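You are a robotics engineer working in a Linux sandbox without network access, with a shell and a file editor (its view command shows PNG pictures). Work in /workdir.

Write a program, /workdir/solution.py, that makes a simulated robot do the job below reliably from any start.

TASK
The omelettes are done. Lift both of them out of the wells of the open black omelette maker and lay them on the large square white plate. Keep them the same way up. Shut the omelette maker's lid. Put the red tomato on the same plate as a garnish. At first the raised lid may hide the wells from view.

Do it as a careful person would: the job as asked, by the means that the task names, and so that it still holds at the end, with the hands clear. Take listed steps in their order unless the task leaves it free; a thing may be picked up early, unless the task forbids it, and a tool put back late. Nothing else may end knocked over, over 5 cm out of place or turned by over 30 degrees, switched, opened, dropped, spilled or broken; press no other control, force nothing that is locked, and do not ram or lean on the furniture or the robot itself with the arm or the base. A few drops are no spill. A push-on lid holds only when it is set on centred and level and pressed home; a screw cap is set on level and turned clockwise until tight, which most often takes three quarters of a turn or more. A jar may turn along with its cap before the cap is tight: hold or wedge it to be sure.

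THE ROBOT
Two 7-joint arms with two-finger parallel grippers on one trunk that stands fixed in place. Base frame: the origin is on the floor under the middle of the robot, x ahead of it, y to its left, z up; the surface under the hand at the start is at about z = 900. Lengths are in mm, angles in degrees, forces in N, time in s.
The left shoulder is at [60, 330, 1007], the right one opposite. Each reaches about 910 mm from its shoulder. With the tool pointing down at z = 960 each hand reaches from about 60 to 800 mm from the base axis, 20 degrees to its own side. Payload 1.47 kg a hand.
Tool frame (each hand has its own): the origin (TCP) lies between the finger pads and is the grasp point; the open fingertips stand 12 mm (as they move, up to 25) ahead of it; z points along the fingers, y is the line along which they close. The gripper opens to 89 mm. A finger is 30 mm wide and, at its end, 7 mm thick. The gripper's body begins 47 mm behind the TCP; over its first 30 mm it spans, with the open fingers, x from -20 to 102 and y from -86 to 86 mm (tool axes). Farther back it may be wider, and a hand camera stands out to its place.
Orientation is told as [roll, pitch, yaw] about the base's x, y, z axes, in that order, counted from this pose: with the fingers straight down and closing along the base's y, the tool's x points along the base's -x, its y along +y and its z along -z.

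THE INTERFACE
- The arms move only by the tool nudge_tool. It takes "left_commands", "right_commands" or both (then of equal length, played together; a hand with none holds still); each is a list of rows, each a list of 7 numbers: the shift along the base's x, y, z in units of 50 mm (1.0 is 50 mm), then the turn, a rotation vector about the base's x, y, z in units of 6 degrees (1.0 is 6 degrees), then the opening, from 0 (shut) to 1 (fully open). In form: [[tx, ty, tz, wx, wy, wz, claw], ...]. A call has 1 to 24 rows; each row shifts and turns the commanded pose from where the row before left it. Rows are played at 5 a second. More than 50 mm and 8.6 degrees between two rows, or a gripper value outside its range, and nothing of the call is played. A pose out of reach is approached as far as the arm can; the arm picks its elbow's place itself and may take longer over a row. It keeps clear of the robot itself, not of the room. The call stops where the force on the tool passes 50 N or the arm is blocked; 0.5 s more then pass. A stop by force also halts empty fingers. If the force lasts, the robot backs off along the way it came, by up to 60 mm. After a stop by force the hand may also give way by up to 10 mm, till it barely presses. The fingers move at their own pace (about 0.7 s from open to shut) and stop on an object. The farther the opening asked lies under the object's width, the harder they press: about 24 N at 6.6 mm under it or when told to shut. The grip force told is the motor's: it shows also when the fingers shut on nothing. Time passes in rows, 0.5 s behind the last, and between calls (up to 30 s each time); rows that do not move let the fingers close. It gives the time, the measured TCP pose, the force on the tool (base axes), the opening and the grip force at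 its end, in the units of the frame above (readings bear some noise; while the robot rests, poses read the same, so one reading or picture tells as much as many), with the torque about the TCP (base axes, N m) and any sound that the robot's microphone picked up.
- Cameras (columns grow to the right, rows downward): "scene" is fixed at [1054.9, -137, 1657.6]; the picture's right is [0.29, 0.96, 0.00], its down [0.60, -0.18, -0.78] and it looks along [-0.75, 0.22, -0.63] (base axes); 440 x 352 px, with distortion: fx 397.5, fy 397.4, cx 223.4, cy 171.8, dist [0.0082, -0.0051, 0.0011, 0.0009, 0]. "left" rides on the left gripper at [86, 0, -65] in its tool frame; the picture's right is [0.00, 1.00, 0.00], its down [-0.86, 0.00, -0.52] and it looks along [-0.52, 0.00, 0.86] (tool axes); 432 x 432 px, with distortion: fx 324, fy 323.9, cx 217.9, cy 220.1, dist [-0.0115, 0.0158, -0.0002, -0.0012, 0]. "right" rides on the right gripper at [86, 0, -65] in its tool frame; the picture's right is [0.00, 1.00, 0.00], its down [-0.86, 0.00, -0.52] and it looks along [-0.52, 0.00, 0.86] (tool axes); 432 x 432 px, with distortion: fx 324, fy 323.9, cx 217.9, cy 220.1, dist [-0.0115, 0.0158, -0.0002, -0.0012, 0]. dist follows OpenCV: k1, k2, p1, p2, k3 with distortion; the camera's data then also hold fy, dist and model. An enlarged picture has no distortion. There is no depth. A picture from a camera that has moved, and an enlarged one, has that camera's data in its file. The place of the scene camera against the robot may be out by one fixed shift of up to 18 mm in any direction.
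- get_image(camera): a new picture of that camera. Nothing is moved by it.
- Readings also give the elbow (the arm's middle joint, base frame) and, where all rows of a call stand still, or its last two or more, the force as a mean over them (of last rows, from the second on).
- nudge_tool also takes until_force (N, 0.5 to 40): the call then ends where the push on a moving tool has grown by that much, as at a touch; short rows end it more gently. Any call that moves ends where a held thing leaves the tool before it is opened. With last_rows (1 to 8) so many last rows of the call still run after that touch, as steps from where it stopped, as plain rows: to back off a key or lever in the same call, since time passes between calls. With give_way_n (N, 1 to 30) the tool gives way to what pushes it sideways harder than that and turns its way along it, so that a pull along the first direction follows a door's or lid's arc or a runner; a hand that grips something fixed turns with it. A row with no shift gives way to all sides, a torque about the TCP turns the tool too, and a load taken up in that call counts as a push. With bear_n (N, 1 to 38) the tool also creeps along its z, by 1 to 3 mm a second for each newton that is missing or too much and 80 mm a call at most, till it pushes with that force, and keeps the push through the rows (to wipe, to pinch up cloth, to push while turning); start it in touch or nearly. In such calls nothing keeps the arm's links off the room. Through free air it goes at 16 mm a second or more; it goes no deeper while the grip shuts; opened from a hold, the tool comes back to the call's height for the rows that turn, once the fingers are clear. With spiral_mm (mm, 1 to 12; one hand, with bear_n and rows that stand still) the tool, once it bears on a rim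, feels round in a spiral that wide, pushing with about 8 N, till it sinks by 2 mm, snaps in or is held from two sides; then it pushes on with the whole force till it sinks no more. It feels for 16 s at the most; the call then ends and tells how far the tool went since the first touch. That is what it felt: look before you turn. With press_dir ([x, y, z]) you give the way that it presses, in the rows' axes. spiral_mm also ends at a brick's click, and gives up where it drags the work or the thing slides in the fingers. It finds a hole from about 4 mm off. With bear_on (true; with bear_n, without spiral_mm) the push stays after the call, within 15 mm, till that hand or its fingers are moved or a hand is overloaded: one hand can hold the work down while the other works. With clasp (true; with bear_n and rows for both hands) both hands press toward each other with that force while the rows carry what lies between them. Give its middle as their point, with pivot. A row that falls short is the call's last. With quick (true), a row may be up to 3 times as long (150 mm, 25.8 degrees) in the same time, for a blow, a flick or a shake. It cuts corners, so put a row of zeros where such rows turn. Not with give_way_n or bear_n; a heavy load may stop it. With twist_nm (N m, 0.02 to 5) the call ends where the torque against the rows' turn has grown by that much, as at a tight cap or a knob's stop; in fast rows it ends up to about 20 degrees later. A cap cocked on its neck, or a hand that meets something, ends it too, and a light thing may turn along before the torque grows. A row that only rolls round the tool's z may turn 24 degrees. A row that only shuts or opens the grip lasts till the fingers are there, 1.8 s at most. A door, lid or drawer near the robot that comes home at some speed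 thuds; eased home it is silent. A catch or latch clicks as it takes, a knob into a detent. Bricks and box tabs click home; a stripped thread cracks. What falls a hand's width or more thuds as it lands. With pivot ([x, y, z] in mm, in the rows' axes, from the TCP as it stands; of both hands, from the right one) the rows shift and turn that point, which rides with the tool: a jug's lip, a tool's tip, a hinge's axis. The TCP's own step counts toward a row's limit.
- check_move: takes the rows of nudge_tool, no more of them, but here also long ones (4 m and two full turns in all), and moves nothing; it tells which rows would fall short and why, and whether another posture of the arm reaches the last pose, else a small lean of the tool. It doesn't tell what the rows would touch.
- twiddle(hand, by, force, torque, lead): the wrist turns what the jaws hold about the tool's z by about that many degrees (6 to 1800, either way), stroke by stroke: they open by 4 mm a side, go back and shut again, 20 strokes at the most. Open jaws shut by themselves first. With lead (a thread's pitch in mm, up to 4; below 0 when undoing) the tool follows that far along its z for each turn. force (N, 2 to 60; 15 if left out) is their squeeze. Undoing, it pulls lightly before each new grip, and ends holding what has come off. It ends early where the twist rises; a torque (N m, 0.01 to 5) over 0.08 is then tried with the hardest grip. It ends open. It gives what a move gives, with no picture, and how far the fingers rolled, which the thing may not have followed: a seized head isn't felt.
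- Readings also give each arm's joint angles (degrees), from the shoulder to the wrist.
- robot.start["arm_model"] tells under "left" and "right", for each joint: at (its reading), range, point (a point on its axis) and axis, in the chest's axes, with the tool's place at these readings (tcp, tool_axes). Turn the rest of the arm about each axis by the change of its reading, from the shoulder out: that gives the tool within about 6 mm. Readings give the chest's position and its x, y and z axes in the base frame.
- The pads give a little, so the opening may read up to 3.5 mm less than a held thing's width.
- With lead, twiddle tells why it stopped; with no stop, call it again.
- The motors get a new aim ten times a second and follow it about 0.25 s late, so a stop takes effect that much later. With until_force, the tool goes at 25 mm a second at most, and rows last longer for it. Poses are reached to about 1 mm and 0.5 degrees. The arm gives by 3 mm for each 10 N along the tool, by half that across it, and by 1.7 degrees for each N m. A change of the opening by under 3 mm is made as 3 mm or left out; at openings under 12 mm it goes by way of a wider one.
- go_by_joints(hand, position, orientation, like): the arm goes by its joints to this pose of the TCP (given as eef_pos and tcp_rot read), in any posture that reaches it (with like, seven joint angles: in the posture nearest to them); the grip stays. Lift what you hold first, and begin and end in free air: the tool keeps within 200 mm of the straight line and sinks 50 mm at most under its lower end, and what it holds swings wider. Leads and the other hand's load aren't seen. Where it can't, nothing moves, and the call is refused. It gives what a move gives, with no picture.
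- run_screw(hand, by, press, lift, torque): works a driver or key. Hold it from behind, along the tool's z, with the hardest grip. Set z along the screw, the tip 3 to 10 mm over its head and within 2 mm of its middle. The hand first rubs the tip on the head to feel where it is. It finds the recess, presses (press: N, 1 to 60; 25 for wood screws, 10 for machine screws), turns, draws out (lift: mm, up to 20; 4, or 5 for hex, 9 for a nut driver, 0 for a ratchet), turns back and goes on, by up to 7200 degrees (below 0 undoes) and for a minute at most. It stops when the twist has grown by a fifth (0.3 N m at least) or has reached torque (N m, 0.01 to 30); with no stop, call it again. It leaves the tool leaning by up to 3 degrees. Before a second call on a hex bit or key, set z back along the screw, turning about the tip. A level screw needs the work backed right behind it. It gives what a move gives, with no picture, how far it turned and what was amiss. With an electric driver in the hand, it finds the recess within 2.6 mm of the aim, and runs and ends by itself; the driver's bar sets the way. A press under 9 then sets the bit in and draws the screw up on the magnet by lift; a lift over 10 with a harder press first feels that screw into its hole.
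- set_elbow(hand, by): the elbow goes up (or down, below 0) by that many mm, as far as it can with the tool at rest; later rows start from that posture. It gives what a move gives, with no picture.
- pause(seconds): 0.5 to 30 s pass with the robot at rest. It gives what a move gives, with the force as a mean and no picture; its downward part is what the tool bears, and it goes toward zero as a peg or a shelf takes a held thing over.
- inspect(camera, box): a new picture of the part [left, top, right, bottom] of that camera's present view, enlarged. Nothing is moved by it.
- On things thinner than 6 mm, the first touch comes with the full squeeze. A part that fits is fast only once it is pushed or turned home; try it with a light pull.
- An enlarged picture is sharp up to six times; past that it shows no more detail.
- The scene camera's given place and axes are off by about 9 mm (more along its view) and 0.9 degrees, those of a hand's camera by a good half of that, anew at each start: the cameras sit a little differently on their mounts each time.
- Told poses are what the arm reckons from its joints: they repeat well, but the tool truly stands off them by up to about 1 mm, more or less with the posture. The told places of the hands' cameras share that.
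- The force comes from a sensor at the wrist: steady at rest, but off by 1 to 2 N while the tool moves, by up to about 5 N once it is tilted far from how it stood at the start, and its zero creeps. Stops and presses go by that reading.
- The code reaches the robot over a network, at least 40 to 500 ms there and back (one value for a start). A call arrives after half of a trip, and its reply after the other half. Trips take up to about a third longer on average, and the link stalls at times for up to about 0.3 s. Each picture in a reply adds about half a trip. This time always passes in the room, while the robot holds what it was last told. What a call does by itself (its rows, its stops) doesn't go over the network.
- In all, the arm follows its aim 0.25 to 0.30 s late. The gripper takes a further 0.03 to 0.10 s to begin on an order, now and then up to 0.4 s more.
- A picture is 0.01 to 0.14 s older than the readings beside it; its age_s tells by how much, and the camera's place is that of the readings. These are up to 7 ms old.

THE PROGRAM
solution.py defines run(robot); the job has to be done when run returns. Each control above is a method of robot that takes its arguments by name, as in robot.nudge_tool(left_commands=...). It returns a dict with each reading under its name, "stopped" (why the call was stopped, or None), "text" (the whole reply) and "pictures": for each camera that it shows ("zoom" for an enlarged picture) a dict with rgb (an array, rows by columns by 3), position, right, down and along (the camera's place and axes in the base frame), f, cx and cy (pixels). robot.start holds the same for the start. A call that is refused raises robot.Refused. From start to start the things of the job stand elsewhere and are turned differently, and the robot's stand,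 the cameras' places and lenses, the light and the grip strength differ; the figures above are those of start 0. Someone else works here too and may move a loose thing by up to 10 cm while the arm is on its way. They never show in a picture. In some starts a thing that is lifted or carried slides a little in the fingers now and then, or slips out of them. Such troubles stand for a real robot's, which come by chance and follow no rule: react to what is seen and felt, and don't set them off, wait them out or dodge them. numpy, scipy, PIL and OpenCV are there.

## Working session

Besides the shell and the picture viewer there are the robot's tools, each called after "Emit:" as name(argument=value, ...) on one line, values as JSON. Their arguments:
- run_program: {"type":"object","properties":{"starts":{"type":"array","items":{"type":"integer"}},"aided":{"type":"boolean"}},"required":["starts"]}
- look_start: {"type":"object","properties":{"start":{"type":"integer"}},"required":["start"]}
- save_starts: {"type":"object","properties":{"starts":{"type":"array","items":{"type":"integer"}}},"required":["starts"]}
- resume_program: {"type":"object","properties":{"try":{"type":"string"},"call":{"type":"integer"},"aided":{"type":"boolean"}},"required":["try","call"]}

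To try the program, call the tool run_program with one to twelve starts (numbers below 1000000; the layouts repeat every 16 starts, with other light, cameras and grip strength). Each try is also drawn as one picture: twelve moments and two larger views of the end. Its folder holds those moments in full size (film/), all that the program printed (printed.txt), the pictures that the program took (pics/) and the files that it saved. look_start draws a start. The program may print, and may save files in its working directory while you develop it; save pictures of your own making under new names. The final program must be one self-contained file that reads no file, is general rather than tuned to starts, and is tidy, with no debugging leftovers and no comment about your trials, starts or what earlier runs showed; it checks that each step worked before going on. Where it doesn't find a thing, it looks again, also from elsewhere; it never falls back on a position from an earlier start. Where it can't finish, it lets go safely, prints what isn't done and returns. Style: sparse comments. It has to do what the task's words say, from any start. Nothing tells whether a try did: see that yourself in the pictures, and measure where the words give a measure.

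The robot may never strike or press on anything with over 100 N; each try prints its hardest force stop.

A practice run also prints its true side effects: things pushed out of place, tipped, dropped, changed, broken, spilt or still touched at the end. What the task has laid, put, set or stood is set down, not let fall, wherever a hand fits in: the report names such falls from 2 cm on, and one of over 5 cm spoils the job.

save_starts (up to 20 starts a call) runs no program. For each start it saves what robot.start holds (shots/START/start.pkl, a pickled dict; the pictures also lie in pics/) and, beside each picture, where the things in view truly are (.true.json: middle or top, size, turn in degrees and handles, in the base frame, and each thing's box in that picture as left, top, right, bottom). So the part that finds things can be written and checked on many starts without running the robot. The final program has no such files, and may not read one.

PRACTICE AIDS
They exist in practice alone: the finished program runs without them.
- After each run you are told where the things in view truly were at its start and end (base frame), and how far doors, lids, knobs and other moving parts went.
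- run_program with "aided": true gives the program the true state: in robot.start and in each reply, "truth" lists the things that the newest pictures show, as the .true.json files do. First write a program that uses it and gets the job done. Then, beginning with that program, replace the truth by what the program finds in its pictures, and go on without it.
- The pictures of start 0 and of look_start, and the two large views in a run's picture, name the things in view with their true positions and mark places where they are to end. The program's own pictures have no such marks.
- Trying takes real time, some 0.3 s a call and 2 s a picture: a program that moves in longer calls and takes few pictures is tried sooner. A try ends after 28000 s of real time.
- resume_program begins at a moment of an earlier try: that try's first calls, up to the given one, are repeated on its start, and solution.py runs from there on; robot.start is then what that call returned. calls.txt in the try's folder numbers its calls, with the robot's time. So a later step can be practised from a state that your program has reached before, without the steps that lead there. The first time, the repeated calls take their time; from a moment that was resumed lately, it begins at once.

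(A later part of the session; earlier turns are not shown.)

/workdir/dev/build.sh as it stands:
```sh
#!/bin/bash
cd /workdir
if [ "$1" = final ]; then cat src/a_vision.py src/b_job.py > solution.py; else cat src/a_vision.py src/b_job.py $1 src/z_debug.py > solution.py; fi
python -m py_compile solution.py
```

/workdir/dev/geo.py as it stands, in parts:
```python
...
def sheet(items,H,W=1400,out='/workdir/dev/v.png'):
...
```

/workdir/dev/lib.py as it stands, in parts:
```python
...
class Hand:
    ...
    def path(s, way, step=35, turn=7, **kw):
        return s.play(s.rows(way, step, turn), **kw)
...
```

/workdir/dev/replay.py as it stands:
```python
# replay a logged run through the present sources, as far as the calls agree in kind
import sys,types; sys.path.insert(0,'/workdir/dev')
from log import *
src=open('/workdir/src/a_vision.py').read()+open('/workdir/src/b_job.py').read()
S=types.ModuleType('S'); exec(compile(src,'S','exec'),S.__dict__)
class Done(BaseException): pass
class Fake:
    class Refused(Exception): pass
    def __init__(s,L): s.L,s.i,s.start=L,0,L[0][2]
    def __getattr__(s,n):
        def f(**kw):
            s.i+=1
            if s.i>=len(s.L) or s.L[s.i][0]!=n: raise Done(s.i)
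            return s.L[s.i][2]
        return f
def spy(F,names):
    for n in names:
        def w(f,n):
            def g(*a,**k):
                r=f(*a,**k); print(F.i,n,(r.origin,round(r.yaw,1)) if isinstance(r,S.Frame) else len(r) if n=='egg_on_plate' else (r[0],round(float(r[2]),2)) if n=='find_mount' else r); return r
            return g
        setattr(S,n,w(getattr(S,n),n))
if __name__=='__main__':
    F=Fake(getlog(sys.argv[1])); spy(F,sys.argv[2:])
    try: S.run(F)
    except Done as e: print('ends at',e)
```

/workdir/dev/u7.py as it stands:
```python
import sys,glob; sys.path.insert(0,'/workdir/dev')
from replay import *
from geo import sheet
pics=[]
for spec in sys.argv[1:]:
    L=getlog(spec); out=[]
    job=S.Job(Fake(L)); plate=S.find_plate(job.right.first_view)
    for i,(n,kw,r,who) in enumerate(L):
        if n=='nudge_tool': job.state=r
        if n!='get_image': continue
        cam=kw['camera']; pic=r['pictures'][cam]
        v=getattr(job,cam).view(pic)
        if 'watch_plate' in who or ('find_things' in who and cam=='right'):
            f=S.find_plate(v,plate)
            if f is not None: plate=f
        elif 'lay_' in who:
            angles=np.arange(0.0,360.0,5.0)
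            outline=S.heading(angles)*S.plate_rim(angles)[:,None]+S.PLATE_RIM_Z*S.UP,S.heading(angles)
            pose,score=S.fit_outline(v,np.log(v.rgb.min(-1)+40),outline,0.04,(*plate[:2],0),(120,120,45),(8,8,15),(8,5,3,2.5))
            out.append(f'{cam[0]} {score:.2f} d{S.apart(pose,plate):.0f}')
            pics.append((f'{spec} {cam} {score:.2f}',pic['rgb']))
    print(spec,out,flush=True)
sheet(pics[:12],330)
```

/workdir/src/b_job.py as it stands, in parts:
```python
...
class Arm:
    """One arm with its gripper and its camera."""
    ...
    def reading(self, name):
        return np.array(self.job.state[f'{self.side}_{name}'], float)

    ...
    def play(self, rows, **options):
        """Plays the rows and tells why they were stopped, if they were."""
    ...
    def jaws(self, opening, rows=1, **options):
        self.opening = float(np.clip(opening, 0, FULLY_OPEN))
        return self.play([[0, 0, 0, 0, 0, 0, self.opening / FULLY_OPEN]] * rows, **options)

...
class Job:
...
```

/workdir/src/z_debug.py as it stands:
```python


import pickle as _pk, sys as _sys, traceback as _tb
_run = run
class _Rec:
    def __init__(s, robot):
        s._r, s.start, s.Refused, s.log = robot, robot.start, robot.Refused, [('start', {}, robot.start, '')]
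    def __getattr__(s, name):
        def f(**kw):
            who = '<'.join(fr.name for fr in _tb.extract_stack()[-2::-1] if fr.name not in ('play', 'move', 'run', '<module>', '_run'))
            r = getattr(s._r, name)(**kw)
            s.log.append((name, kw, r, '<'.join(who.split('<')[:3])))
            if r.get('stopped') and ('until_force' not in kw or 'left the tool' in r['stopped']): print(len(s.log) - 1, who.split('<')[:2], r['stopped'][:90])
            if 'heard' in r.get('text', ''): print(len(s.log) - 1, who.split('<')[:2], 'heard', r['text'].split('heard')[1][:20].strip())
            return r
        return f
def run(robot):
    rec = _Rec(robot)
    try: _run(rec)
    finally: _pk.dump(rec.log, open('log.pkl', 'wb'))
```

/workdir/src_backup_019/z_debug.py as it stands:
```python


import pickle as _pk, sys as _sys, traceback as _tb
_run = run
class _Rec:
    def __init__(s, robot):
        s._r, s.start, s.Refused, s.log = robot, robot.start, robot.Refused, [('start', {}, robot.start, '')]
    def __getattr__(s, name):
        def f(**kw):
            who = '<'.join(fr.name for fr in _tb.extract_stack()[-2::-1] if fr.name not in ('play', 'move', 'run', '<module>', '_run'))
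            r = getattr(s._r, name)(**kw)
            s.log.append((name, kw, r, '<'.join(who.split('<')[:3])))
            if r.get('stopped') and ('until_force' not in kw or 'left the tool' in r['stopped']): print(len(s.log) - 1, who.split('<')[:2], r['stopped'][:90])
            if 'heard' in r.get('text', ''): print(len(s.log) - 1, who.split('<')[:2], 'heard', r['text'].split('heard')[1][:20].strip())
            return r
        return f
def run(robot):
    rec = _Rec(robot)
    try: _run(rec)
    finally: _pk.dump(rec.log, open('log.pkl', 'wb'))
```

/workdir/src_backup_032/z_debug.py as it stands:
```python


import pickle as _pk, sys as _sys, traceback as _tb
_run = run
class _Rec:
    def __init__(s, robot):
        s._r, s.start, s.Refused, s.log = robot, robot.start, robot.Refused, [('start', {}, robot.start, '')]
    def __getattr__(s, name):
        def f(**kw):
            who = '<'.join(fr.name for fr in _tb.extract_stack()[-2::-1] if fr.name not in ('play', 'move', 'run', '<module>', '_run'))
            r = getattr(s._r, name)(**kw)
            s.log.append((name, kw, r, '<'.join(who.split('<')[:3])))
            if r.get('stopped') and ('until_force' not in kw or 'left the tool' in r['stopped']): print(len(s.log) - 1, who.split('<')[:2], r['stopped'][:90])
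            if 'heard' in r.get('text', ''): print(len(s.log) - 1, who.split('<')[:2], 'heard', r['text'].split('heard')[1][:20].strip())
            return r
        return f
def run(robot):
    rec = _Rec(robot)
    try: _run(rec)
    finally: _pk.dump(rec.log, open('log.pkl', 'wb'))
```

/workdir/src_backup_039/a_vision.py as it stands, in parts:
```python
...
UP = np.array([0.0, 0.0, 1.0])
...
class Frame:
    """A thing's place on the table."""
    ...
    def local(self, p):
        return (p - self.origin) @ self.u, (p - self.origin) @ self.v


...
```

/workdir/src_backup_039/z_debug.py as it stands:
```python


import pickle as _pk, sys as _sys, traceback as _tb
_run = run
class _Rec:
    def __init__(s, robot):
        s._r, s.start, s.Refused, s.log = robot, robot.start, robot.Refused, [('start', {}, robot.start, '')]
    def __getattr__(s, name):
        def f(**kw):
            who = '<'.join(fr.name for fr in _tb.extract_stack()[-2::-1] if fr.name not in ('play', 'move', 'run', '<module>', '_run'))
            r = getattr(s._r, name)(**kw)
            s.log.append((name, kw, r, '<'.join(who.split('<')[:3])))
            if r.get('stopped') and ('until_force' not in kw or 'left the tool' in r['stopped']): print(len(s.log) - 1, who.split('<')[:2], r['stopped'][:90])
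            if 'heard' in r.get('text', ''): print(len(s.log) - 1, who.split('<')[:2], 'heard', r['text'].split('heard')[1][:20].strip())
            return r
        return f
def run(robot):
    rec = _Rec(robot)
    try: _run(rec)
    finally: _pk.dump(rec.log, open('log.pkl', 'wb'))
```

```bash
cd /workdir && python dev/u7.py 45:100 45:90 45:67 45:73; python dev/log.py 45:100 57 82; cat dev/exp_lid.py
```

```text
45:100 ['r 0.74 d1', 'r 0.78 d1', 'l 0.63 d2']
45:90 ['r 0.76 d1', 'r 0.78 d0', 'l 0.63 d1']
45:67 ['r 0.67 d3', 'r 0.73 d1', 'l 0.71 d3']
45:73 ['r 0.76 d1', 'r 0.78 d0', 'l 0.70 d2']
57 98.6 l travel<serve_omelettes [ 308.4  145.9 1240.2] [-0. -0. 71.] F [ 0.1  0.  -0.1] w 51.6 g 0.2  
58 101.6 l travel<locate_lid [ 333.6  265.1 1258.7] [ -0.   0. -12.] F [-0.1 -0.1 -0.2] w 88.4 g 0.0  
59 get_image {'camera': 'left'} ['locate_lid']
60 106.4 l travel<lower_lid [ 432.6  242.1 1188.9] [-55.   0.  78.] F [-0.2 -0.4 -0.3] w 49.6 g 0.1  
61 109.0 l lower_lid<shut_lid [ 471.1  234.1 1161.5] [-55.   0.  78.] F [-0.3 -0.5 -0.6] w 49.6 g 0.0  
62 110.3 l jaws<lower_lid [ 470.8  234.3 1160.4] [-55.  -0.  78.] F [-0.8 -0.5 -0.2] w 26.0 g 28.2  
63 111.5 l lower_lid<shut_lid [ 501.2  227.4 1164.4] [-54.  -0.  77.] F [-4.1  0.3 -1.5] w 27.2 g 27.7  
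64 112.7 l lower_lid<shut_lid [ 536.5  220.  1162.4] [-54.  -0.  77.] F [-2.7  0.2 -0.1] w 27.6 g 28.3  
65 114.0 l lower_lid<shut_lid [ 570.8  212.6 1154.8] [-55.  -0.  77.] F [-1.6 -0.1  0.6] w 27.6 g 27.6  
66 116.0 l lower_lid<shut_lid [ 603.   205.7 1141.1] [-55.  -0.  77.] F [-0.2 -1.1 -1.3] w 26.4 g 27.9  
67 117.4 l lower_lid<shut_lid [ 631.6  201.2 1123.1] [-54.   0.  78.] F [-1.2  0.3  2.5] w 25.2 g 27.6  
68 118.6 l lower_lid<shut_lid [ 658.   195.8 1100. ] [-54.   0.  78.] F [0.6 0.4 2.7] w 26.8 g 27.6  
69 119.9 l lower_lid<shut_lid [ 681.8  190.7 1070.8] [-43.   0.  78.] F [ 0.2  0.7 -3. ] w 26.8 g 27.8  
70 121.1 l lower_lid<shut_lid [ 699.   187.  1042.4] [-30.   0.  78.] F [-2.4  1.4 -3.1] w 26.0 g 28.0  
71 122.3 l lower_lid<shut_lid [ 709.2  184.9 1016.3] [-20.   0.  78.] F [-3.7  3.  -3.5] w 25.6 g 28.2  
72 123.4 l lower_lid<shut_lid [713.3 183.4 999.2] [-19.   0.  78.] F [5.1 0.2 2.1] w 26.4 g 28.1  
73 125.4 l shift<lower_lid [714.7 182.8 990.9] [-20.   0.  78.] F [ 3.7 -0.1 -2.6] w 26.8 g 27.7 d): the force on the tool changed  
74 126.7 l jaws<lower_lid [712.1 183.4 990.4] [-20.   0.  78.] F [-0.1 -0.3 -0.3] w 29.2 g 0.2  THUD
75 128.1 l jaws<lower_lid [712.1 183.4 990.4] [-20.   0.  78.] F [-0.1  0.  -0.1] w 33.2 g 0.0  
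76 129.4 l jaws<lower_lid [712.1 183.4 990.4] [-20.   0.  78.] F [-0.2 -0.2  0.1] w 36.4 g 0.1  
77 130.3 l jaws<lower_lid [712.1 183.4 990.4] [-20.   0.  78.] F [-0.1 -0.1 -0.2] w 39.2 g 0.0  
78 131.1 l jaws<lower_lid [712.1 183.4 990.4] [-20.   0.  78.] F [ 0.1 -0.3 -0.2] w 42.4 g 0.0  
79 132.9 l shift<lower_lid [ 691.9  187.7 1045.2] [-20.   0.  78.] F [-0.3 -0.2 -0.1] w 42.4 g 0.0  
80 134.4 l travel<lid_rests_shut [ 696.7  185.8 1027.9] [-20.   0.  78.] F [-0.3 -0.2  0. ] w 0.0 g 22.3  
81 138.2 l lid_rests_shut<shut_lid [708.3 183.1 992.6] [-20.   0.  78.] F [-0.6  0.2  1.2] w 0.0 g 21.9 nd): the force on the tool changed 
82 139.4 l travel<lid_rests_shut [ 696.1  186.3 1026.7] [-20.   0.  78.] F [-0.2  0.  -0.1] w 0.0 g 21.8  

from PIL import Image
def run(robot):
    job=Job.__new__(Job); job.robot,job.state=robot,robot.start
    left=Arm.__new__(Arm); left.job,left.side,left.sign,left.opening=job,'left',1,0
    job.left=left
    job.maker=M=Frame(518,228,-12.8)
    np.set_printoptions(precision=2,suppress=True)
    def snap(n):
        z=robot.inspect(camera='scene',box=[280,140,360,204])['pictures']['zoom']['rgb']
        Image.fromarray(np.asarray(z,np.uint8)).save(f'z{n}.png')
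    def rep(t): print(t,np.round(M.local(left.p),1),left.p[2],'Fu',round(left.force@M.u,1),'Fz',left.force[2],'Tv',round(left.reading('torque')@M.v,2),left.width,left.grip,'THUD' if 'heard' in job.state['text'] else '')
    p0,R0=left.p,left.R
    base=job.at_handle(12,20,12)[0]
    p=job.at_handle(4,20,12)[0]+p0-base
    left.move((p,R0),step=8); rep('4deg')
    left.jaws(0,10,bear_n=4,press_dir=M.u.tolist()); rep('preload')
    left.jaws(left.width+3); rep('open')
    left.shift(-7*left.R[:,2],step=1); rep('back')
    left.jaws(0); rep('pinch')
    for k in range(14):
        left.play([[*((-1.0*UP)/50),0,0,0,0]]*2); rep('down')
        if left.force[2]>5: break
    for k in range(3): left.jaws(left.width+3); rep('open')
```

View /workdir/dev/v.png

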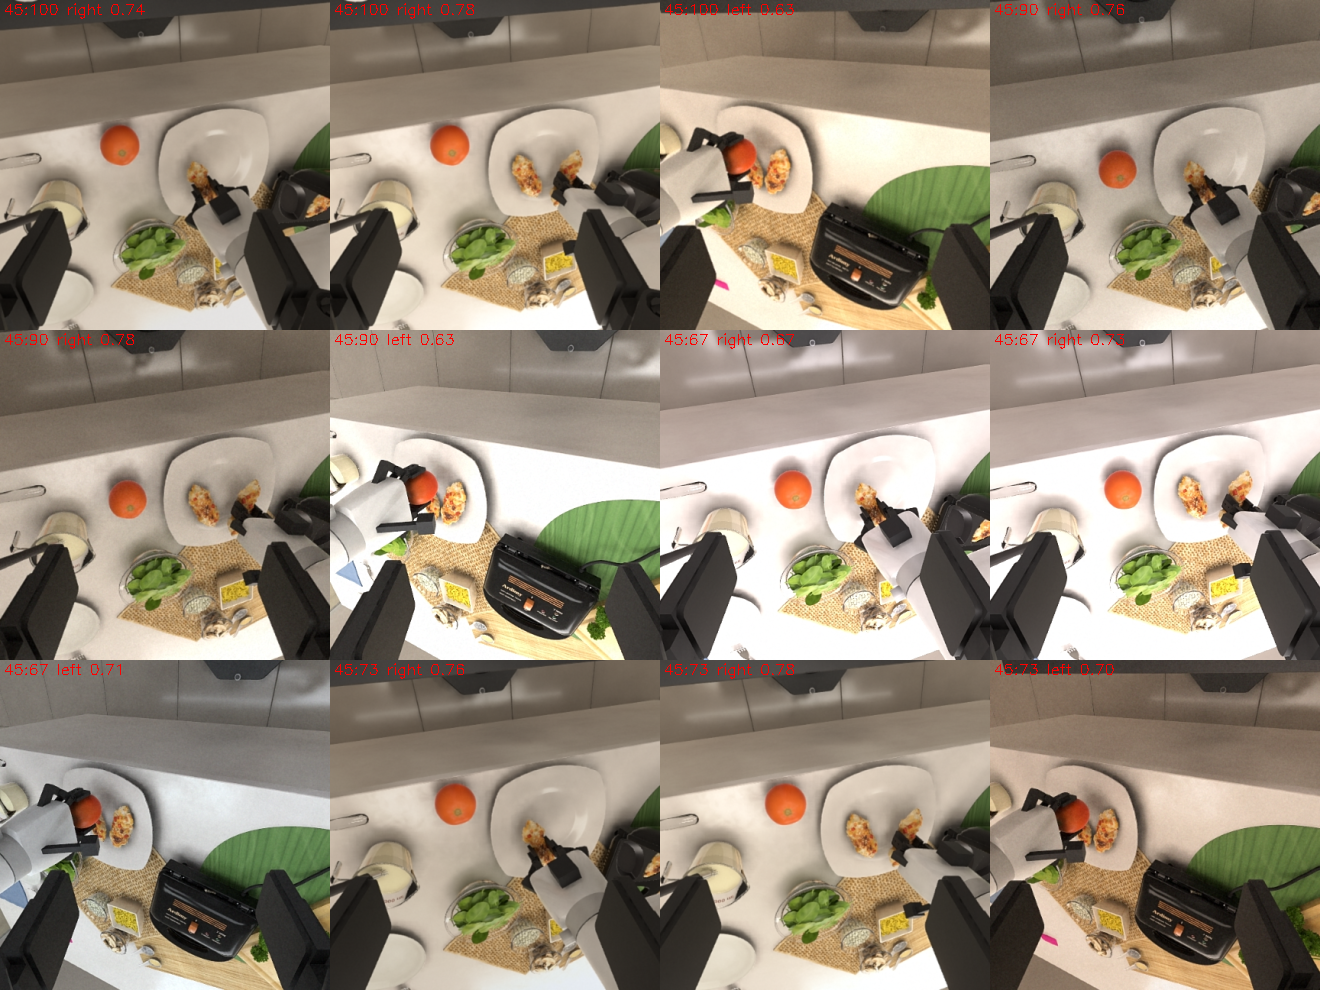

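```bash
cd /workdir && cat > dev/exp_lid2.py <<'EOF'

from PIL import Image
def run(robot):
    job=Job.__new__(Job); job.robot,job.state=robot,robot.start
    left=Arm.__new__(Arm); left.job,left.side,left.sign,left.opening=job,'left',1,0
    job.left=left
    job.maker=M=Frame(518,228,-12.8)
    np.set_printoptions(precision=2,suppress=True)
    def snap(n):
        r=robot.inspect(camera='scene',box=[285,145,355,201])
        z=r['pictures']['zoom']['rgb']
        Image.fromarray(np.asarray(z,np.uint8)).save(f'z{n}.png')
        print([ {k:v for k,v in t.items() if k!='box'} for t in r.get('truth',[]) if 'lid' in str(t.get('name'))])
    def rep(t): print(t,np.round(M.local(left.p),1),left.p[2],'Fu',round(left.force@M.u,1),'Fz',left.force[2],'Tv',round(left.reading('torque')@M.v,2),left.width,left.grip,'THUD' if 'heard' in job.state['text'] else '')
    rep('start'); snap(0)
    for k in range(8):
        left.play([[*((-1.0*UP)/50),0,0,0,0]]*3); rep('down'); snap(k+1)
        if left.force[2]>12: break
    left.jaws(left.width+3); rep('open'); snap(9)
EOF
cat src/a_vision.py src/b_job.py dev/exp_lid2.py > solution.py
```

```text
(no output)
```

Emit:
resume_program(try="045_start100", call=72, aided=true)

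```text
start 100: the program ran to its end; ended at 138 s after 19 calls; force stops 0; side effects: omelette maker lid is still touched; picture: runs/046_start100/film.png
truly, at the start (base frame, mm): omelette middle [575.0, 162.0, 948.0]; square dinner plate middle [445.0, -34.0, 915.0], turned 89.0 degrees; omelette middle [598.0, 262.0, 948.0]; omelette maker lid middle [489.0, 233.0, 1038.0], turned to 99.0 degrees (shut 0.0, open 99.0); tomato middle [352.0, -222.0, 934.0]; omelette maker switch middle [469.0, 238.0, 1032.0], turned to -11.0 degrees (shut -11.0, open 11.0); spinach leaf middle [546.0, -177.0, 979.0], turned -167.0 degrees; spinach leaf middle [559.0, -184.0, 975.0], turned -8.0 degrees; spinach leaf middle [554.0, -203.0, 968.0], turned -20.0 degrees; spinach leaf middle [564.0, -185.0, 970.0], turned -38.0 degrees; spinach leaf middle [571.0, -215.0, 984.0], turned 131.0 degrees; spinach leaf middle [553.0, -179.0, 954.0], turned 68.0 degrees; spinach leaf middle [595.0, -179.0, 988.0], turned -95.0 degrees; spinach leaf middle [578.0, -153.0, 958.0], turned -119.0 degrees; spinach leaf middle [588.0, -189.0, 978.0], turned -87.0 degrees; spinach leaf middle [598.0, -159.0, 971.0], turned 100.0 degrees
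truly, at the end (base frame, mm): omelette middle [463.0, -74.0, 919.0]; square dinner plate middle [445.0, -34.0, 915.0], turned 90.0 degrees; omelette middle [463.0, -2.0, 919.0]; omelette maker lid middle [604.0, 208.0, 970.0], turned to -0.0 degrees (shut 0.0, open 99.0); tomato middle [352.0, -222.0, 934.0]; omelette maker switch middle [602.0, 209.0, 991.0], turned to -11.0 degrees (shut -11.0, open 11.0); omelette maker middle [621.0, 204.0, 932.0], turned 78.0 degrees; flat woven place mat middle [821.0, 198.0, 901.0], its own corners [[1030.0, 25.0, 901.0], [904.0, 457.0, 901.0], [614.0, 372.0, 901.0], [740.0, -60.0, 901.0]], 100% lying open; parsley sprig middle [661.0, 375.0, 941.0], turned 92.0 degrees; square cheese bowl middle [735.0, 3.0, 930.0], turned 94.0 degrees; crocheted raffia mat middle [720.0, -36.0, 902.0], its own corners [[995.0, -98.0, 902.0], [686.0, 242.0, 903.0], [450.0, 29.0, 902.0], [745.0, -299.0, 902.0]], 100% lying open; china salt spoon middle [914.0, 31.0, 916.0], turned 123.0 degrees; mushroom slice middle [852.0, -35.0, 945.0], turned 52.0 degrees; leaf-shaped mat middle [546.0, 408.0, 901.0], its own corners [[761.0, 250.0, 902.0], [696.0, 491.0, 901.0], [455.0, 594.0, 901.0], [425.0, 243.0, 901.0]], 100% lying open; mushroom slice middle [866.0, -29.0, 951.0], turned 165.0 degrees; mushroom slice middle [849.0, -47.0, 961.0], turned 60.0 degrees
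truly, parts that move: omelette maker lid turns from 0 (shut) to 99 (open) degrees: 99 at the start, -0 to 99 on the way, -0 at the end; omelette maker switch turns from -11 (shut) to 11 (open) degrees: -11 at the start, -11 to -11 on the way, -11 at the end
0.8  -0.4] 996.3 Fu 6.1 Fz 2.0 Tv 0.6 26.4 28.0 
[{'name': 'omelette maker lid', 'centre': [599.0, 209.0, 982.0], 'handles': [[715.0, 184.0, 995.0]], 'moves': 'turns', 'axis': [-0.21, -0.98, -0.01], 'pivot': [518.0, 226.0, 954.0], 'now': 8.2, 'shut_open': [0.0, 99.0]}]
down [201.3  -0.3] 994.1 Fu 6.5 Fz 2.3 Tv 0.6 26.4 28.2 
[{'name': 'omelette maker lid', 'centre': [600.0, 209.0, 981.0], 'handles': [[716.0, 184.0, 992.0]], 'moves': 'turns', 'axis': [-0.21, -0.98, -0.01], 'pivot': [518.0, 226.0, 954.0], 'now': 7.5, 'shut_open': [0.0, 99.0]}]
down [201.8  -0.3] 991.1 Fu 8.7 Fz 2.0 Tv 0.62 26.8 28.1 
[{'name': 'omelette maker lid', 'centre': [600.0, 209.0, 980.0], 'handles': [[716.0, 184.0, 990.0]], 'moves': 'turns', 'axis': [-0.21, -0.98, -0.01], 'pivot': [518.0, 226.0, 954.0], 'now': 6.8, 'shut_open': [0.0, 99.0]}]
down [202.1  -0.1] 988.5 Fu 9.1 Fz 2.5 Tv 0.6 26.8 28.0 
[{'name': 'omelette maker lid', 'centre': [600.0, 209.0, 979.0], 'handles': [[716.0, 184.0, 987.0]], 'moves': 'turns', 'axis': [-0.21, -0.98, -0.01], 'pivot': [518.0, 226.0, 954.0], 'now': 6.1, 'shut_open': [0.0, 99.0]}]
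down [202.9  -0.1] 986.1 Fu 8.4 Fz 3.3 Tv 0.58 26.8 27.5 
[{'name': 'omelette maker lid', 'centre': [601.0, 208.0, 978.0], 'handles': [[717.0, 184.0, 985.0]], 'moves': 'turns', 'axis': [-0.21, -0.98, -0.01], 'pivot': [518.0, 226.0, 954.0], 'now': 5.5, 'shut_open': [0.0, 99.0]}]
down [201.5  -0.6] 985.2 Fu 3.8 Fz 6.1 Tv 0.53 26.8 28.1 
[{'name': 'omelette maker lid', 'centre': [599.0, 209.0, 978.0], 'handles': [[716.0, 184.0, 984.0]], 'moves': 'turns', 'axis': [-0.21, -0.98, 0.0], 'pivot': [516.0, 227.0, 955.0], 'now': 5.5, 'shut_open': [0.0, 99.0]}]
down [201.7  -0.6] 984.7 Fu 5.3 Fz 9.1 Tv 0.69 26.8 28.5 
[{'name': 'omelette maker lid', 'centre': [599.0, 209.0, 978.0], 'handles': [[716.0, 184.0, 984.0]], 'moves': 'turns', 'axis': [-0.21, -0.98, 0.0], 'pivot': [516.0, 227.0, 955.0], 'now': 5.5, 'shut_open': [0.0, 99.0]}]
down [202.4  -0.2] 983.0 Fu 6.7 Fz 9.6 Tv 0.67 26.8 27.7 
[{'name': 'omelette maker lid', 'centre': [600.0, 209.0, 978.0], 'handles': [[716.0, 184.0, 982.0]], 'moves': 'turns', 'axis': [-0.21, -0.98, 0.01], 'pivot': [516.0, 227.0, 956.0], 'now': 5.6, 'shut_open': [0.0, 99.0]}]
open [201.   -0.3] 981.5 Fu -3.5 Fz -1.9 Tv 0.09 30.0 2.3 THUD
[{'name': 'omelette maker lid', 'centre': [604.0, 208.0, 970.0], 'handles': [[720.0, 183.0, 962.0]], 'moves': 'turns', 'axis': [-0.21, -0.98, 0.01], 'pivot': [519.0, 227.0, 956.0], 'now': -0.0, 'shut_open': [0.0, 99.0]}]
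```

```bash
cd /workdir && cat runs/046_start100/printed.txt | head -5; python - <<'EOF'
import sys; sys.path.insert(0,'dev')
from geo import sheet
from PIL import Image; import numpy as np
sheet([(n,np.array(Image.open(f'runs/046_start100/z{n}.png').convert('RGB'))) for n in (0,5,8,9)],550)
EOF
for r in 021 022 023 024 025 026; do echo == $r; cut -c1-150 runs/${r}_start48/printed.txt | head -30; done
```

```text
start [200.3  -0.2] 999.1 Fu 4.9 Fz 2.1 Tv 0.63 26.4 27.3 
[{'name': 'omelette maker lid', 'centre': [599.0, 209.0, 983.0], 'handles': [[715.0, 184.0, 997.0]], 'moves': 'turns', 'axis': [-0.21, -0.98, -0.01], 'pivot': [518.0, 226.0, 954.0], 'now': 9.0, 'shut_open': [0.0, 99.0]}]
down [200.8  -0.4] 996.3 Fu 6.1 Fz 2.0 Tv 0.6 26.4 28.0 
[{'name': 'omelette maker lid', 'centre': [599.0, 209.0, 982.0], 'handles': [[715.0, 184.0, 995.0]], 'moves': 'turns', 'axis': [-0.21, -0.98, -0.01], 'pivot': [518.0, 226.0, 954.0], 'now': 8.2, 'shut_open': [0.0, 99.0]}]
down [201.3  -0.3] 994.1 Fu 6.5 Fz 2.3 Tv 0.6 26.4 28.2 
== 021
offset [ 0.83 -1.33  3.18]
10 [ 708.8  183.6 1014.7] [2.1 1.7 1.5] [ 0.22  0.59 -0.08] 25.5 
8 [ 710.8  183.2 1007.5] [3.4 1.7 1.3] [ 0.16  0.57 -0.06] 26.1 
7 [ 711.6  183.1 1003.9] [3.9 1.6 1.3] [ 0.15  0.52 -0.06] 26.1 
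6 [712.7 182.9 999.9] [3.6 1.6 0.9] [ 0.15  0.52 -0.05] 26.4 
5 [713.2 182.6 997.5] [4.4 2.1 1.3] [ 0.12  0.49 -0.07] 26.4 
4 [714.1 182.9 993.6] [6.1 0.8 1.3] [ 0.13  0.49 -0.03] 26.4 
3 [714.6 182.5 990.6] [6.  0.9 1.3] [ 0.11  0.47 -0.05] 26.7 
2 [715.2 182.4 986.9] [7.9 0.7 1. ] [ 0.14  0.44 -0.03] 26.7 
1 [715.5 182.1 986. ] [6.5 1.1 4.4] [ 0.17  0.52 -0.05] 26.7 
0 [715.3 181.6 984.4] [5.4 0.8 5.4] [ 0.17  0.48 -0.13] 26.7 
29 [714.6 181.6 982.2] [-3.7  1.  -2.5] [ 0.05  0.06 -0.02] 29.6 THUD
32 [714.7 181.5 982.5] [ 0.2 -0.3 -0.5] [0.04 0.01 0.01] 31.9 
35 [714.6 181.6 982.1] [ 0.3 -0.5 -0.4] [0.06 0.01 0.02] 34.8 
== 022
4deg [201.2  -0.8] 993.2 Fu 4.0 Fz 0.8 Tv 0.47 26.4 24.7 
preload [202.1  -1.1] 990.5 Fu -3.8 Fz -1.0 Tv 0.46 26.4 24.5 
open [201.3  -1.5] 989.1 Fu -2.2 Fz -2.8 Tv 0.07 29.6 1.3 
down [201.7  -1.4] 987.3 Fu -6.6 Fz -2.4 Tv 0.18 30.7 3.7 
down [201.9  -1.7] 984.3 Fu -6.7 Fz -2.3 Tv 0.15 30.7 3.8 
down [202.7  -1.5] 982.6 Fu -4.2 Fz -1.3 Tv 0.12 29.9 2.2 
in [202.7  -1.5] 982.6 Fu -4.1 Fz -1.2 Tv 0.11 29.9 2.3 
in [202.3  -1.5] 982.5 Fu -1.8 Fz -1.1 Tv 0.06 29.6 0.8 
in [201.1  -1.5] 982.3 Fu -1.5 Fz -2.1 Tv 0.04 29.6 1.1 THUD
in [200.6  -1. ] 983.4 Fu -0.7 Fz -1.7 Tv 0.02 29.3 0.8 
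in [200.2  -0.1] 983.5 Fu 0.4 Fz -0.3 Tv 0.02 29.3 0.0 
in [199.2  -1. ] 982.8 Fu 0.3 Fz -0.2 Tv 0.02 29.3 0.0 
in [198.6  -0.8] 983.1 Fu 3.1 Fz -0.5 Tv -0.01 29.6 1.6 
open [198.3  -0.3] 982.8 Fu 0.2 Fz -0.4 Tv 0.0 32.8 0.0 
open [198.3  -0.4] 982.6 Fu 0.2 Fz -0.2 Tv 0.01 35.7 0.1 
== 023
4deg [201.2  -0.8] 993.2 Fu 4.0 Fz 0.8 Tv 0.47 26.4 24.7 
preload [202.1  -1.1] 990.5 Fu -3.8 Fz -1.0 Tv 0.46 26.4 24.5 
open [201.3  -1.4] 989.1 Fu -2.1 Fz -2.8 Tv 0.07 29.6 1.3 
back [200.8  -1.4] 995.0 Fu -4.0 Fz -3.2 Tv 0.11 29.9 2.5 
ease [201.3  -1.7] 988.5 Fu -4.0 Fz -2.5 Tv 0.12 29.9 2.5 
ease [197.2  -3.4] 995.3 Fu 0.3 Fz -0.6 Tv 0.0 29.3 0.1 THUD
open [197.1  -3.3] 995.0 Fu 0.4 Fz -0.5 Tv 0.02 31.9 0.2 
open [197.1  -3.3] 995.0 Fu 0.4 Fz -0.5 Tv 0.03 35.1 0.1 
== 024
4deg [201.1  -0.9] 994.1 Fu 3.9 Fz 0.9 Tv 0.48 26.4 24.8 
preload [202.   -1.1] 991.0 Fu -3.9 Fz -1.0 Tv 0.45 26.4 24.5 
open [201.2  -1.6] 989.5 Fu -2.1 Fz -2.9 Tv 0.08 29.6 1.3 
back [200.6  -1.4] 997.1 Fu -3.1 Fz -3.3 Tv 0.08 29.9 2.0 
pinch [199.5  -1.6] 996.5 Fu -6.4 Fz -0.5 Tv 0.15 27.5 24.7 
down [199.6  -1.5] 995.6 Fu -5.7 Fz -0.2 Tv 0.36 27.5 24.9 
down [199.7  -1.5] 994.3 Fu -5.3 Fz -0.4 Tv 0.48 27.5 24.4 
down [199.7  -1.4] 992.7 Fu -5.3 Fz -0.5 Tv 0.52 27.5 25.3 
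down [200.   -1.5] 991.0 Fu -5.3 Fz -0.2 Tv 0.5 27.5 25.3 
down [200.1  -1.5] 989.0 Fu -5.3 Fz -0.5 Tv 0.48 27.5 25.0 
down [200.3  -1.5] 986.7 Fu -4.9 Fz -0.3 Tv 0.47 27.5 24.5 
down [200.1  -1.4] 985.4 Fu -3.1 Fz -0.4 Tv 0.47 27.5 24.7 
down [200.4  -1.5] 983.7 Fu -3.4 Fz -0.4 Tv 0.45 27.5 25.7 
open [200.7  -2.3] 983.8 Fu -3.1 Fz -0.1 Tv 0.14 30.7 1.5 THUD
open [201.5  -1.5] 983.3 Fu 0.3 Fz -0.4 Tv 0.01 33.9 0.1 
open [201.4  -1.4] 983.3 Fu 0.3 Fz -0.3 Tv 0.02 36.8 0.1 
== 025
4deg [201.2  -0.8] 993.2 Fu 4.0 Fz 0.8 Tv 0.47 26.4 24.7 
preload [201.9  -1. ] 990.8 Fu -2.6 Fz -0.6 Tv 0.45 26.4 24.5 
down [201.9  -0.9] 990.8 Fu -0.0 Fz 0.3 Tv 0.53 26.4 25.1 
down [202.2  -0.8] 989.0 Fu 0.5 Fz 0.3 Tv 0.46 26.7 24.8 
down [202.5  -0.9] 987.1 Fu 0.3 Fz 0.3 Tv 0.48 26.7 25.2 
down [202.6  -0.9] 985.9 Fu -0.1 Fz 1.2 Tv 0.48 26.7 25.6 
down [202.8  -0.9] 985.6 Fu -0.8 Fz 2.8 Tv 0.53 26.7 25.1 
down [203.7  -1.4] 984.2 Fu 2.1 Fz 3.9 Tv 0.52 26.7 25.1 
down [203.8  -1.4] 984.0 Fu 2.1 Fz 4.7 Tv 0.56 26.7 24.7 
down [203.8  -1.3] 983.4 Fu 1.5 Fz 6.5 Tv 0.58 26.7 25.2 
down [204.1  -1.2] 983.0 Fu 0.2 Fz 9.0 Tv 0.58 26.7 25.1 
down [204.2  -1.2] 982.6 Fu -0.4 Fz 10.0 Tv 0.64 26.7 25.2 
down [205.   -1.1] 982.2 Fu 0.8 Fz 10.8 Tv 0.27 27.3 24.3 
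down [204.9  -1.1] 982.1 Fu 1.8 Fz 13.9 Tv 0.65 27.3 25.0 
open [203.4  -1.3] 983.5 Fu -1.3 Fz 0.0 Tv 0.04 30.7 1.1 
open [202.8  -1.3] 983.0 Fu -2.0 Fz -1.0 Tv 0.08 34.5 1.0 
open [203.6  -1.4] 983.5 Fu -2.2 Fz -2.3 Tv 0.07 38.0 0.6 THUD
== 026
4deg [201.2  -0.8] 993.2 Fu 4.0 Fz 0.8 Tv 0.47 26.4 24.7 
preload [202.1  -1.1] 990.5 Fu -3.8 Fz -1.0 Tv 0.46 26.4 24.5 
open [201.3  -1.4] 989.1 Fu -2.1 Fz -2.8 Tv 0.07 29.6 1.3 
back [200.8  -1.4] 995.6 Fu -3.9 Fz -3.4 Tv 0.1 29.9 2.4 
pinch [199.5  -1.5] 995.8 Fu -6.1 Fz -0.3 Tv 0.12 27.5 24.7 
down [199.6  -1.5] 995.0 Fu -5.4 Fz -0.4 Tv 0.3 27.5 24.9 
down [199.5  -1.5] 993.5 Fu -5.0 Fz -0.3 Tv 0.51 27.5 25.1 
down [200.   -1.4] 992.0 Fu -4.9 Fz -0.5 Tv 0.54 27.5 24.9 
down [200.1  -1.3] 990.3 Fu -4.7 Fz -0.3 Tv 0.55 27.5 24.6 
down [199.9  -1.6] 988.3 Fu -3.0 Fz -0.3 Tv 0.51 27.5 25.6 
down [200.1  -1.7] 986.0 Fu -3.5 Fz -0.3 Tv 0.48 27.5 25.4 
down [200.4  -1.3] 984.8 Fu -3.1 Fz -0.4 Tv 0.49 27.5 24.8 
down [200.4  -1.4] 982.7 Fu -3.0 Fz -0.1 Tv 0.52 27.5 24.9 
down [200.5  -1.4] 982.3 Fu -3.6 Fz 1.4 Tv 0.53 27.5 25.6 
down [200.2  -1.6] 981.6 Fu -4.5 Fz 2.5 Tv 0.52 27.5 25.7 
down [201.5  -1.2] 981.9 Fu -5.1 Fz 4.7 Tv 0.38 27.5 25.6 
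down [201.6  -1.2] 981.7 Fu -4.5 Fz 6.4 Tv 0.47 27.5 25.3 
open [201.2  -1.3] 981.5 Fu 0.3 Fz -0.3 Tv 0.02 30.4 0.1 THUD
open [201.2  -1.2] 981.5 Fu 0.3 Fz -0.2 Tv 0.03 33.1 0.1 
open [201.2  -1.2] 981.5 Fu 0.3 Fz -0.3 Tv 0.03 36.5 0.0 
```

View /workdir/dev/v.png

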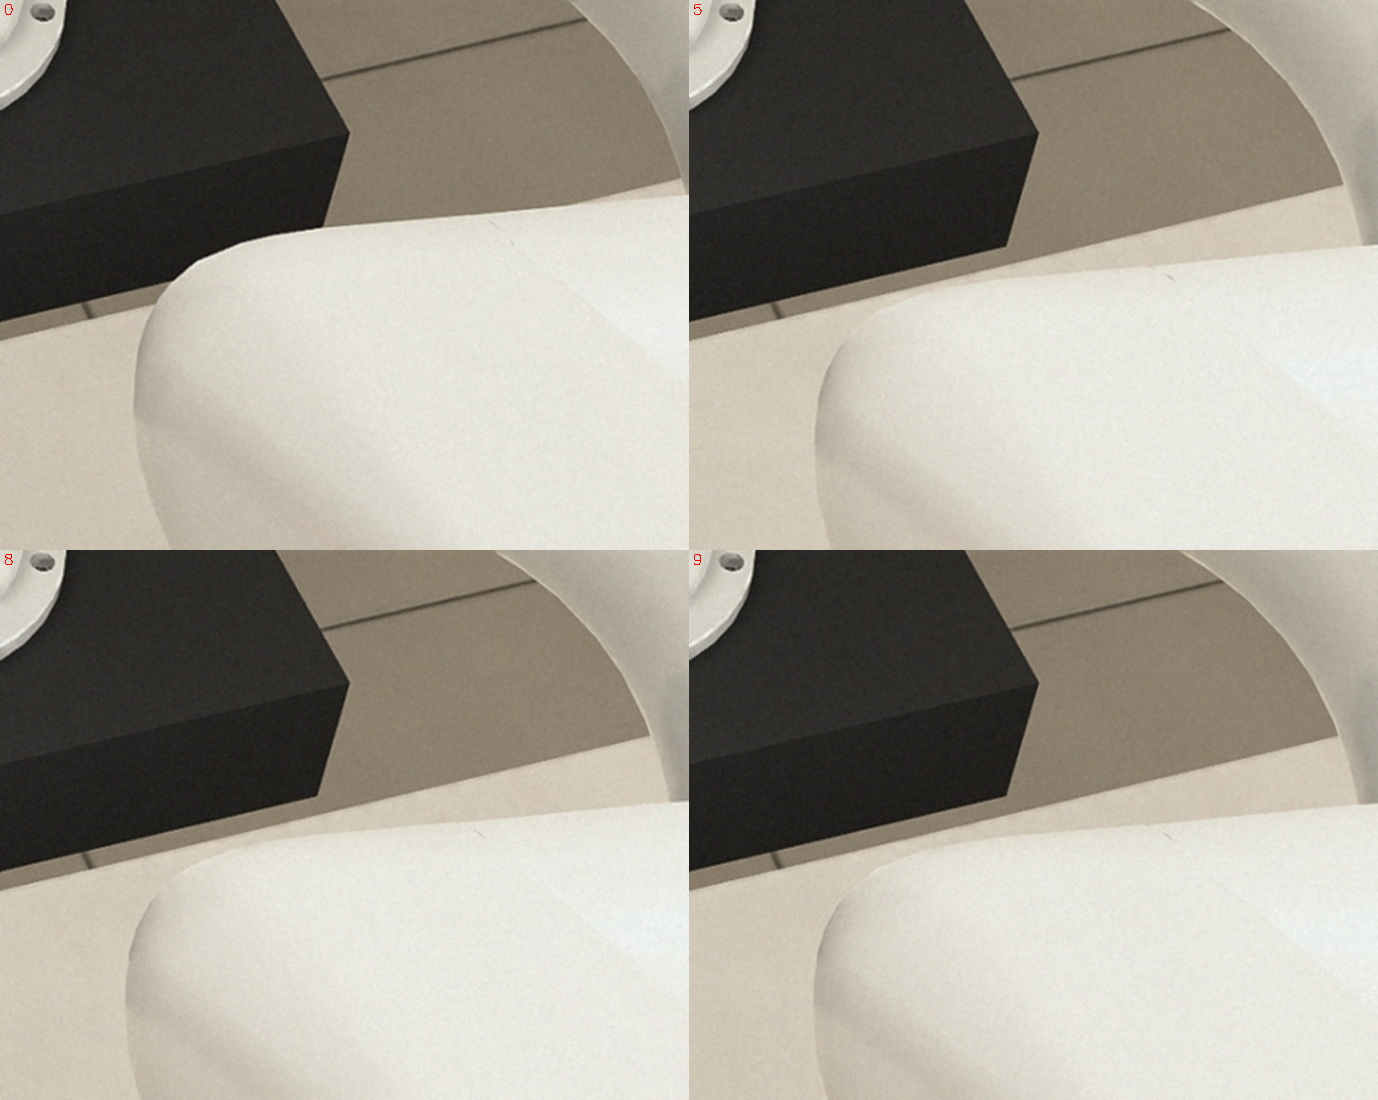

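```bash
cd /workdir && cat > dev/exp_head.py <<'EOF'

def run(robot):
    job=Job.__new__(Job); job.robot,job.state=robot,robot.start
    left=Arm.__new__(Arm); left.job,left.side,left.sign,left.opening=job,'left',1,0
    job.left=left
    job.maker=M=Frame(518,227,-12.4)
    np.set_printoptions(precision=1,suppress=True)
    def rep(t):
        r=robot.inspect(camera='scene',box=[285,145,355,201])
        lid=[t for t in r.get('truth',[]) if 'lid' in str(t.get('name'))]
        s=''
        if lid:
            h=np.array(lid[0]['handles'][0]); s=f"lid {lid[0]['now']} piv {M.local(np.array(lid[0]['pivot']))[0]:.0f} depth {(left.tip-h)@left.R[:,2]:.0f}"
        print(t,'u %.1f z %.1f Fu %.1f Fz %.1f'%(M.local(left.p)[0],left.p[2],left.force@M.u,left.force[2]),'w',left.width,'g',left.grip,s,'THUD' if 'heard' in job.state['text'] else '')
    def go(d,n,**k): return left.play([[*(np.array(d)/n/50),0,0,0,left.opening/89]]*n,**k)
EOF
cat > /tmp/e.py <<'EOF'
    rep('start')
    go(-14*UP+3*M.u,7); rep('down')
    go(3*M.u,3); rep('out')
    left.jaws(left.width+3); rep('open')
    left.jaws(left.width+3); rep('open')
    for k in range(10):
        go(-1.2*M.u,4); rep('in')
EOF
cat src/a_vision.py src/b_job.py dev/exp_head.py /tmp/e.py > solution.py
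```

```text
(no output)
```

Emit:
resume_program(try="045_start100", call=72, aided=true)

```text
start 100: the program ran to its end; ended at 148 s after 29 calls; force stops 0; side effects: omelette maker lid is still touched; picture: runs/047_start100/film.png
truly, at the start (base frame, mm): omelette middle [575.0, 162.0, 948.0]; square dinner plate middle [445.0, -34.0, 915.0], turned 89.0 degrees; omelette middle [598.0, 262.0, 948.0]; omelette maker lid middle [489.0, 233.0, 1038.0], turned to 99.0 degrees (shut 0.0, open 99.0); tomato middle [352.0, -222.0, 934.0]; omelette maker switch middle [469.0, 238.0, 1032.0], turned to -11.0 degrees (shut -11.0, open 11.0); spinach leaf middle [546.0, -177.0, 979.0], turned -167.0 degrees; spinach leaf middle [559.0, -184.0, 975.0], turned -8.0 degrees; spinach leaf middle [554.0, -203.0, 968.0], turned -20.0 degrees; spinach leaf middle [564.0, -185.0, 970.0], turned -38.0 degrees; spinach leaf middle [571.0, -215.0, 984.0], turned 131.0 degrees; spinach leaf middle [553.0, -179.0, 954.0], turned 68.0 degrees; spinach leaf middle [595.0, -179.0, 988.0], turned -95.0 degrees; spinach leaf middle [578.0, -153.0, 958.0], turned -119.0 degrees; spinach leaf middle [588.0, -189.0, 978.0], turned -87.0 degrees; spinach leaf middle [598.0, -159.0, 971.0], turned 100.0 degrees
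truly, at the end (base frame, mm): omelette middle [463.0, -74.0, 919.0]; square dinner plate middle [445.0, -34.0, 915.0], turned 90.0 degrees; omelette middle [463.0, -2.0, 919.0]; omelette maker lid middle [603.0, 209.0, 970.0], turned to -0.0 degrees (shut 0.0, open 99.0); tomato middle [352.0, -222.0, 934.0]; omelette maker switch middle [601.0, 209.0, 991.0], turned to -11.0 degrees (shut -11.0, open 11.0); omelette maker middle [620.0, 205.0, 932.0], turned 78.0 degrees; flat woven place mat middle [821.0, 198.0, 901.0], its own corners [[1030.0, 25.0, 901.0], [904.0, 457.0, 901.0], [614.0, 372.0, 901.0], [740.0, -60.0, 901.0]], 100% lying open; parsley sprig middle [661.0, 375.0, 941.0], turned 92.0 degrees; square cheese bowl middle [735.0, 3.0, 930.0], turned 94.0 degrees; crocheted raffia mat middle [720.0, -36.0, 902.0], its own corners [[995.0, -98.0, 902.0], [686.0, 242.0, 903.0], [450.0, 29.0, 902.0], [744.0, -299.0, 902.0]], 100% lying open; leaf-shaped mat middle [545.0, 408.0, 901.0], its own corners [[761.0, 250.0, 902.0], [696.0, 491.0, 901.0], [455.0, 595.0, 901.0], [424.0, 243.0, 901.0]], 100% lying open; china salt spoon middle [915.0, 31.0, 916.0], turned 123.0 degrees; parsley bunch middle [566.0, 443.0, 962.0], turned 90.0 degrees; mushroom slice middle [866.0, -29.0, 951.0], turned 165.0 degrees; mushroom slice middle [849.0, -47.0, 961.0], turned 60.0 degrees
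truly, parts that move: omelette maker lid turns from 0 (shut) to 99 (open) degrees: 99 at the start, -0 to 99 on the way, -0 at the end; omelette maker switch turns from -11 (shut) to 11 (open) degrees: -11 at the start, -11 to -11 on the way, -11 at the end
start u 200.1 z 999.1 Fu 4.9 Fz 2.1 w 26.4 g 27.3 lid 9.0 piv 0 depth 22 
down u 202.7 z 985.6 Fu 3.0 Fz 2.7 w 26.8 g 28.0 lid 5.5 piv 0 depth 24 
out u 203.8 z 984.1 Fu -2.0 Fz 2.2 w 26.8 g 27.8 lid 5.5 piv 1 depth 23 
open u 202.5 z 983.0 Fu -3.8 Fz -1.6 w 30.0 g 1.7 lid -0.0 piv 3 depth 3 THUD
open u 202.3 z 982.6 Fu 0.2 Fz 0.1 w 32.8 g 0.0 lid -0.0 piv 3 depth 3 
in u 203.2 z 981.3 Fu -1.5 Fz 1.9 w 32.8 g 0.3 lid -0.0 piv 3 depth 4 
in u 202.0 z 980.8 Fu 0.1 Fz -0.2 w 32.8 g 0.0 lid -0.0 piv 2 depth 5 
in u 201.3 z 980.6 Fu 0.0 Fz 0.1 w 32.8 g 0.0 lid -0.0 piv 2 depth 5 
in u 200.4 z 980.6 Fu -0.1 Fz 0.0 w 32.8 g 0.0 lid -0.0 piv 2 depth 4 
in u 198.6 z 980.8 Fu 0.7 Fz 0.0 w 32.8 g 0.5 lid -0.0 piv 2 depth 3 
in u 198.2 z 980.9 Fu 2.5 Fz -0.1 w 33.2 g 1.0 lid -0.0 piv 2 depth 3 
in u 197.8 z 981.2 Fu 5.4 Fz -0.5 w 33.6 g 2.8 lid -0.0 piv 2 depth 4 
in u 195.7 z 981.4 Fu 3.6 Fz -0.1 w 33.2 g 1.5 lid -0.0 piv 0 depth 2 
in u 195.5 z 981.2 Fu 5.6 Fz 0.2 w 33.6 g 2.7 lid -0.0 piv 0 depth 3 
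in u 195.2 z 981.5 Fu 7.9 Fz -0.1 w 34.0 g 3.7 lid -0.0 piv 0 depth 3
```

```bash
cd /workdir && cat > dev/inj_false.py <<'EOF'


import sys as _s
_move = Arm.move
_rng = None
def _inj(self, *way, **kw):
    global _rng
    if _rng is None: _rng = np.random.default_rng(int(abs(self.job.robot.start["left_eef_pos"][0] * 1000)))
    who = _s._getframe(1).f_code.co_name
    if self.grip > 0.9 and who in ('carry', 'lower', 'lower_lid') and _rng.random() < 0.4:
        p, R = self.p, self.R
        q, Q = way[-1]
        f = _rng.uniform(0.1, 0.6)
        S = Rotation.from_rotvec(f * Rotation.from_matrix(Q @ R.T).as_rotvec()).as_matrix() @ R
        _move(self, (p + f * (q - p), S), **{k: v for k, v in kw.items() if k != 'start'})
        print('F', who, end='; ')
        return 'stopped: the held thing left the tool'
    return _move(self, *way, **kw)
Arm.move = _inj
EOF
dev/build.sh dev/inj_false.py
```

```text
(no output)
```

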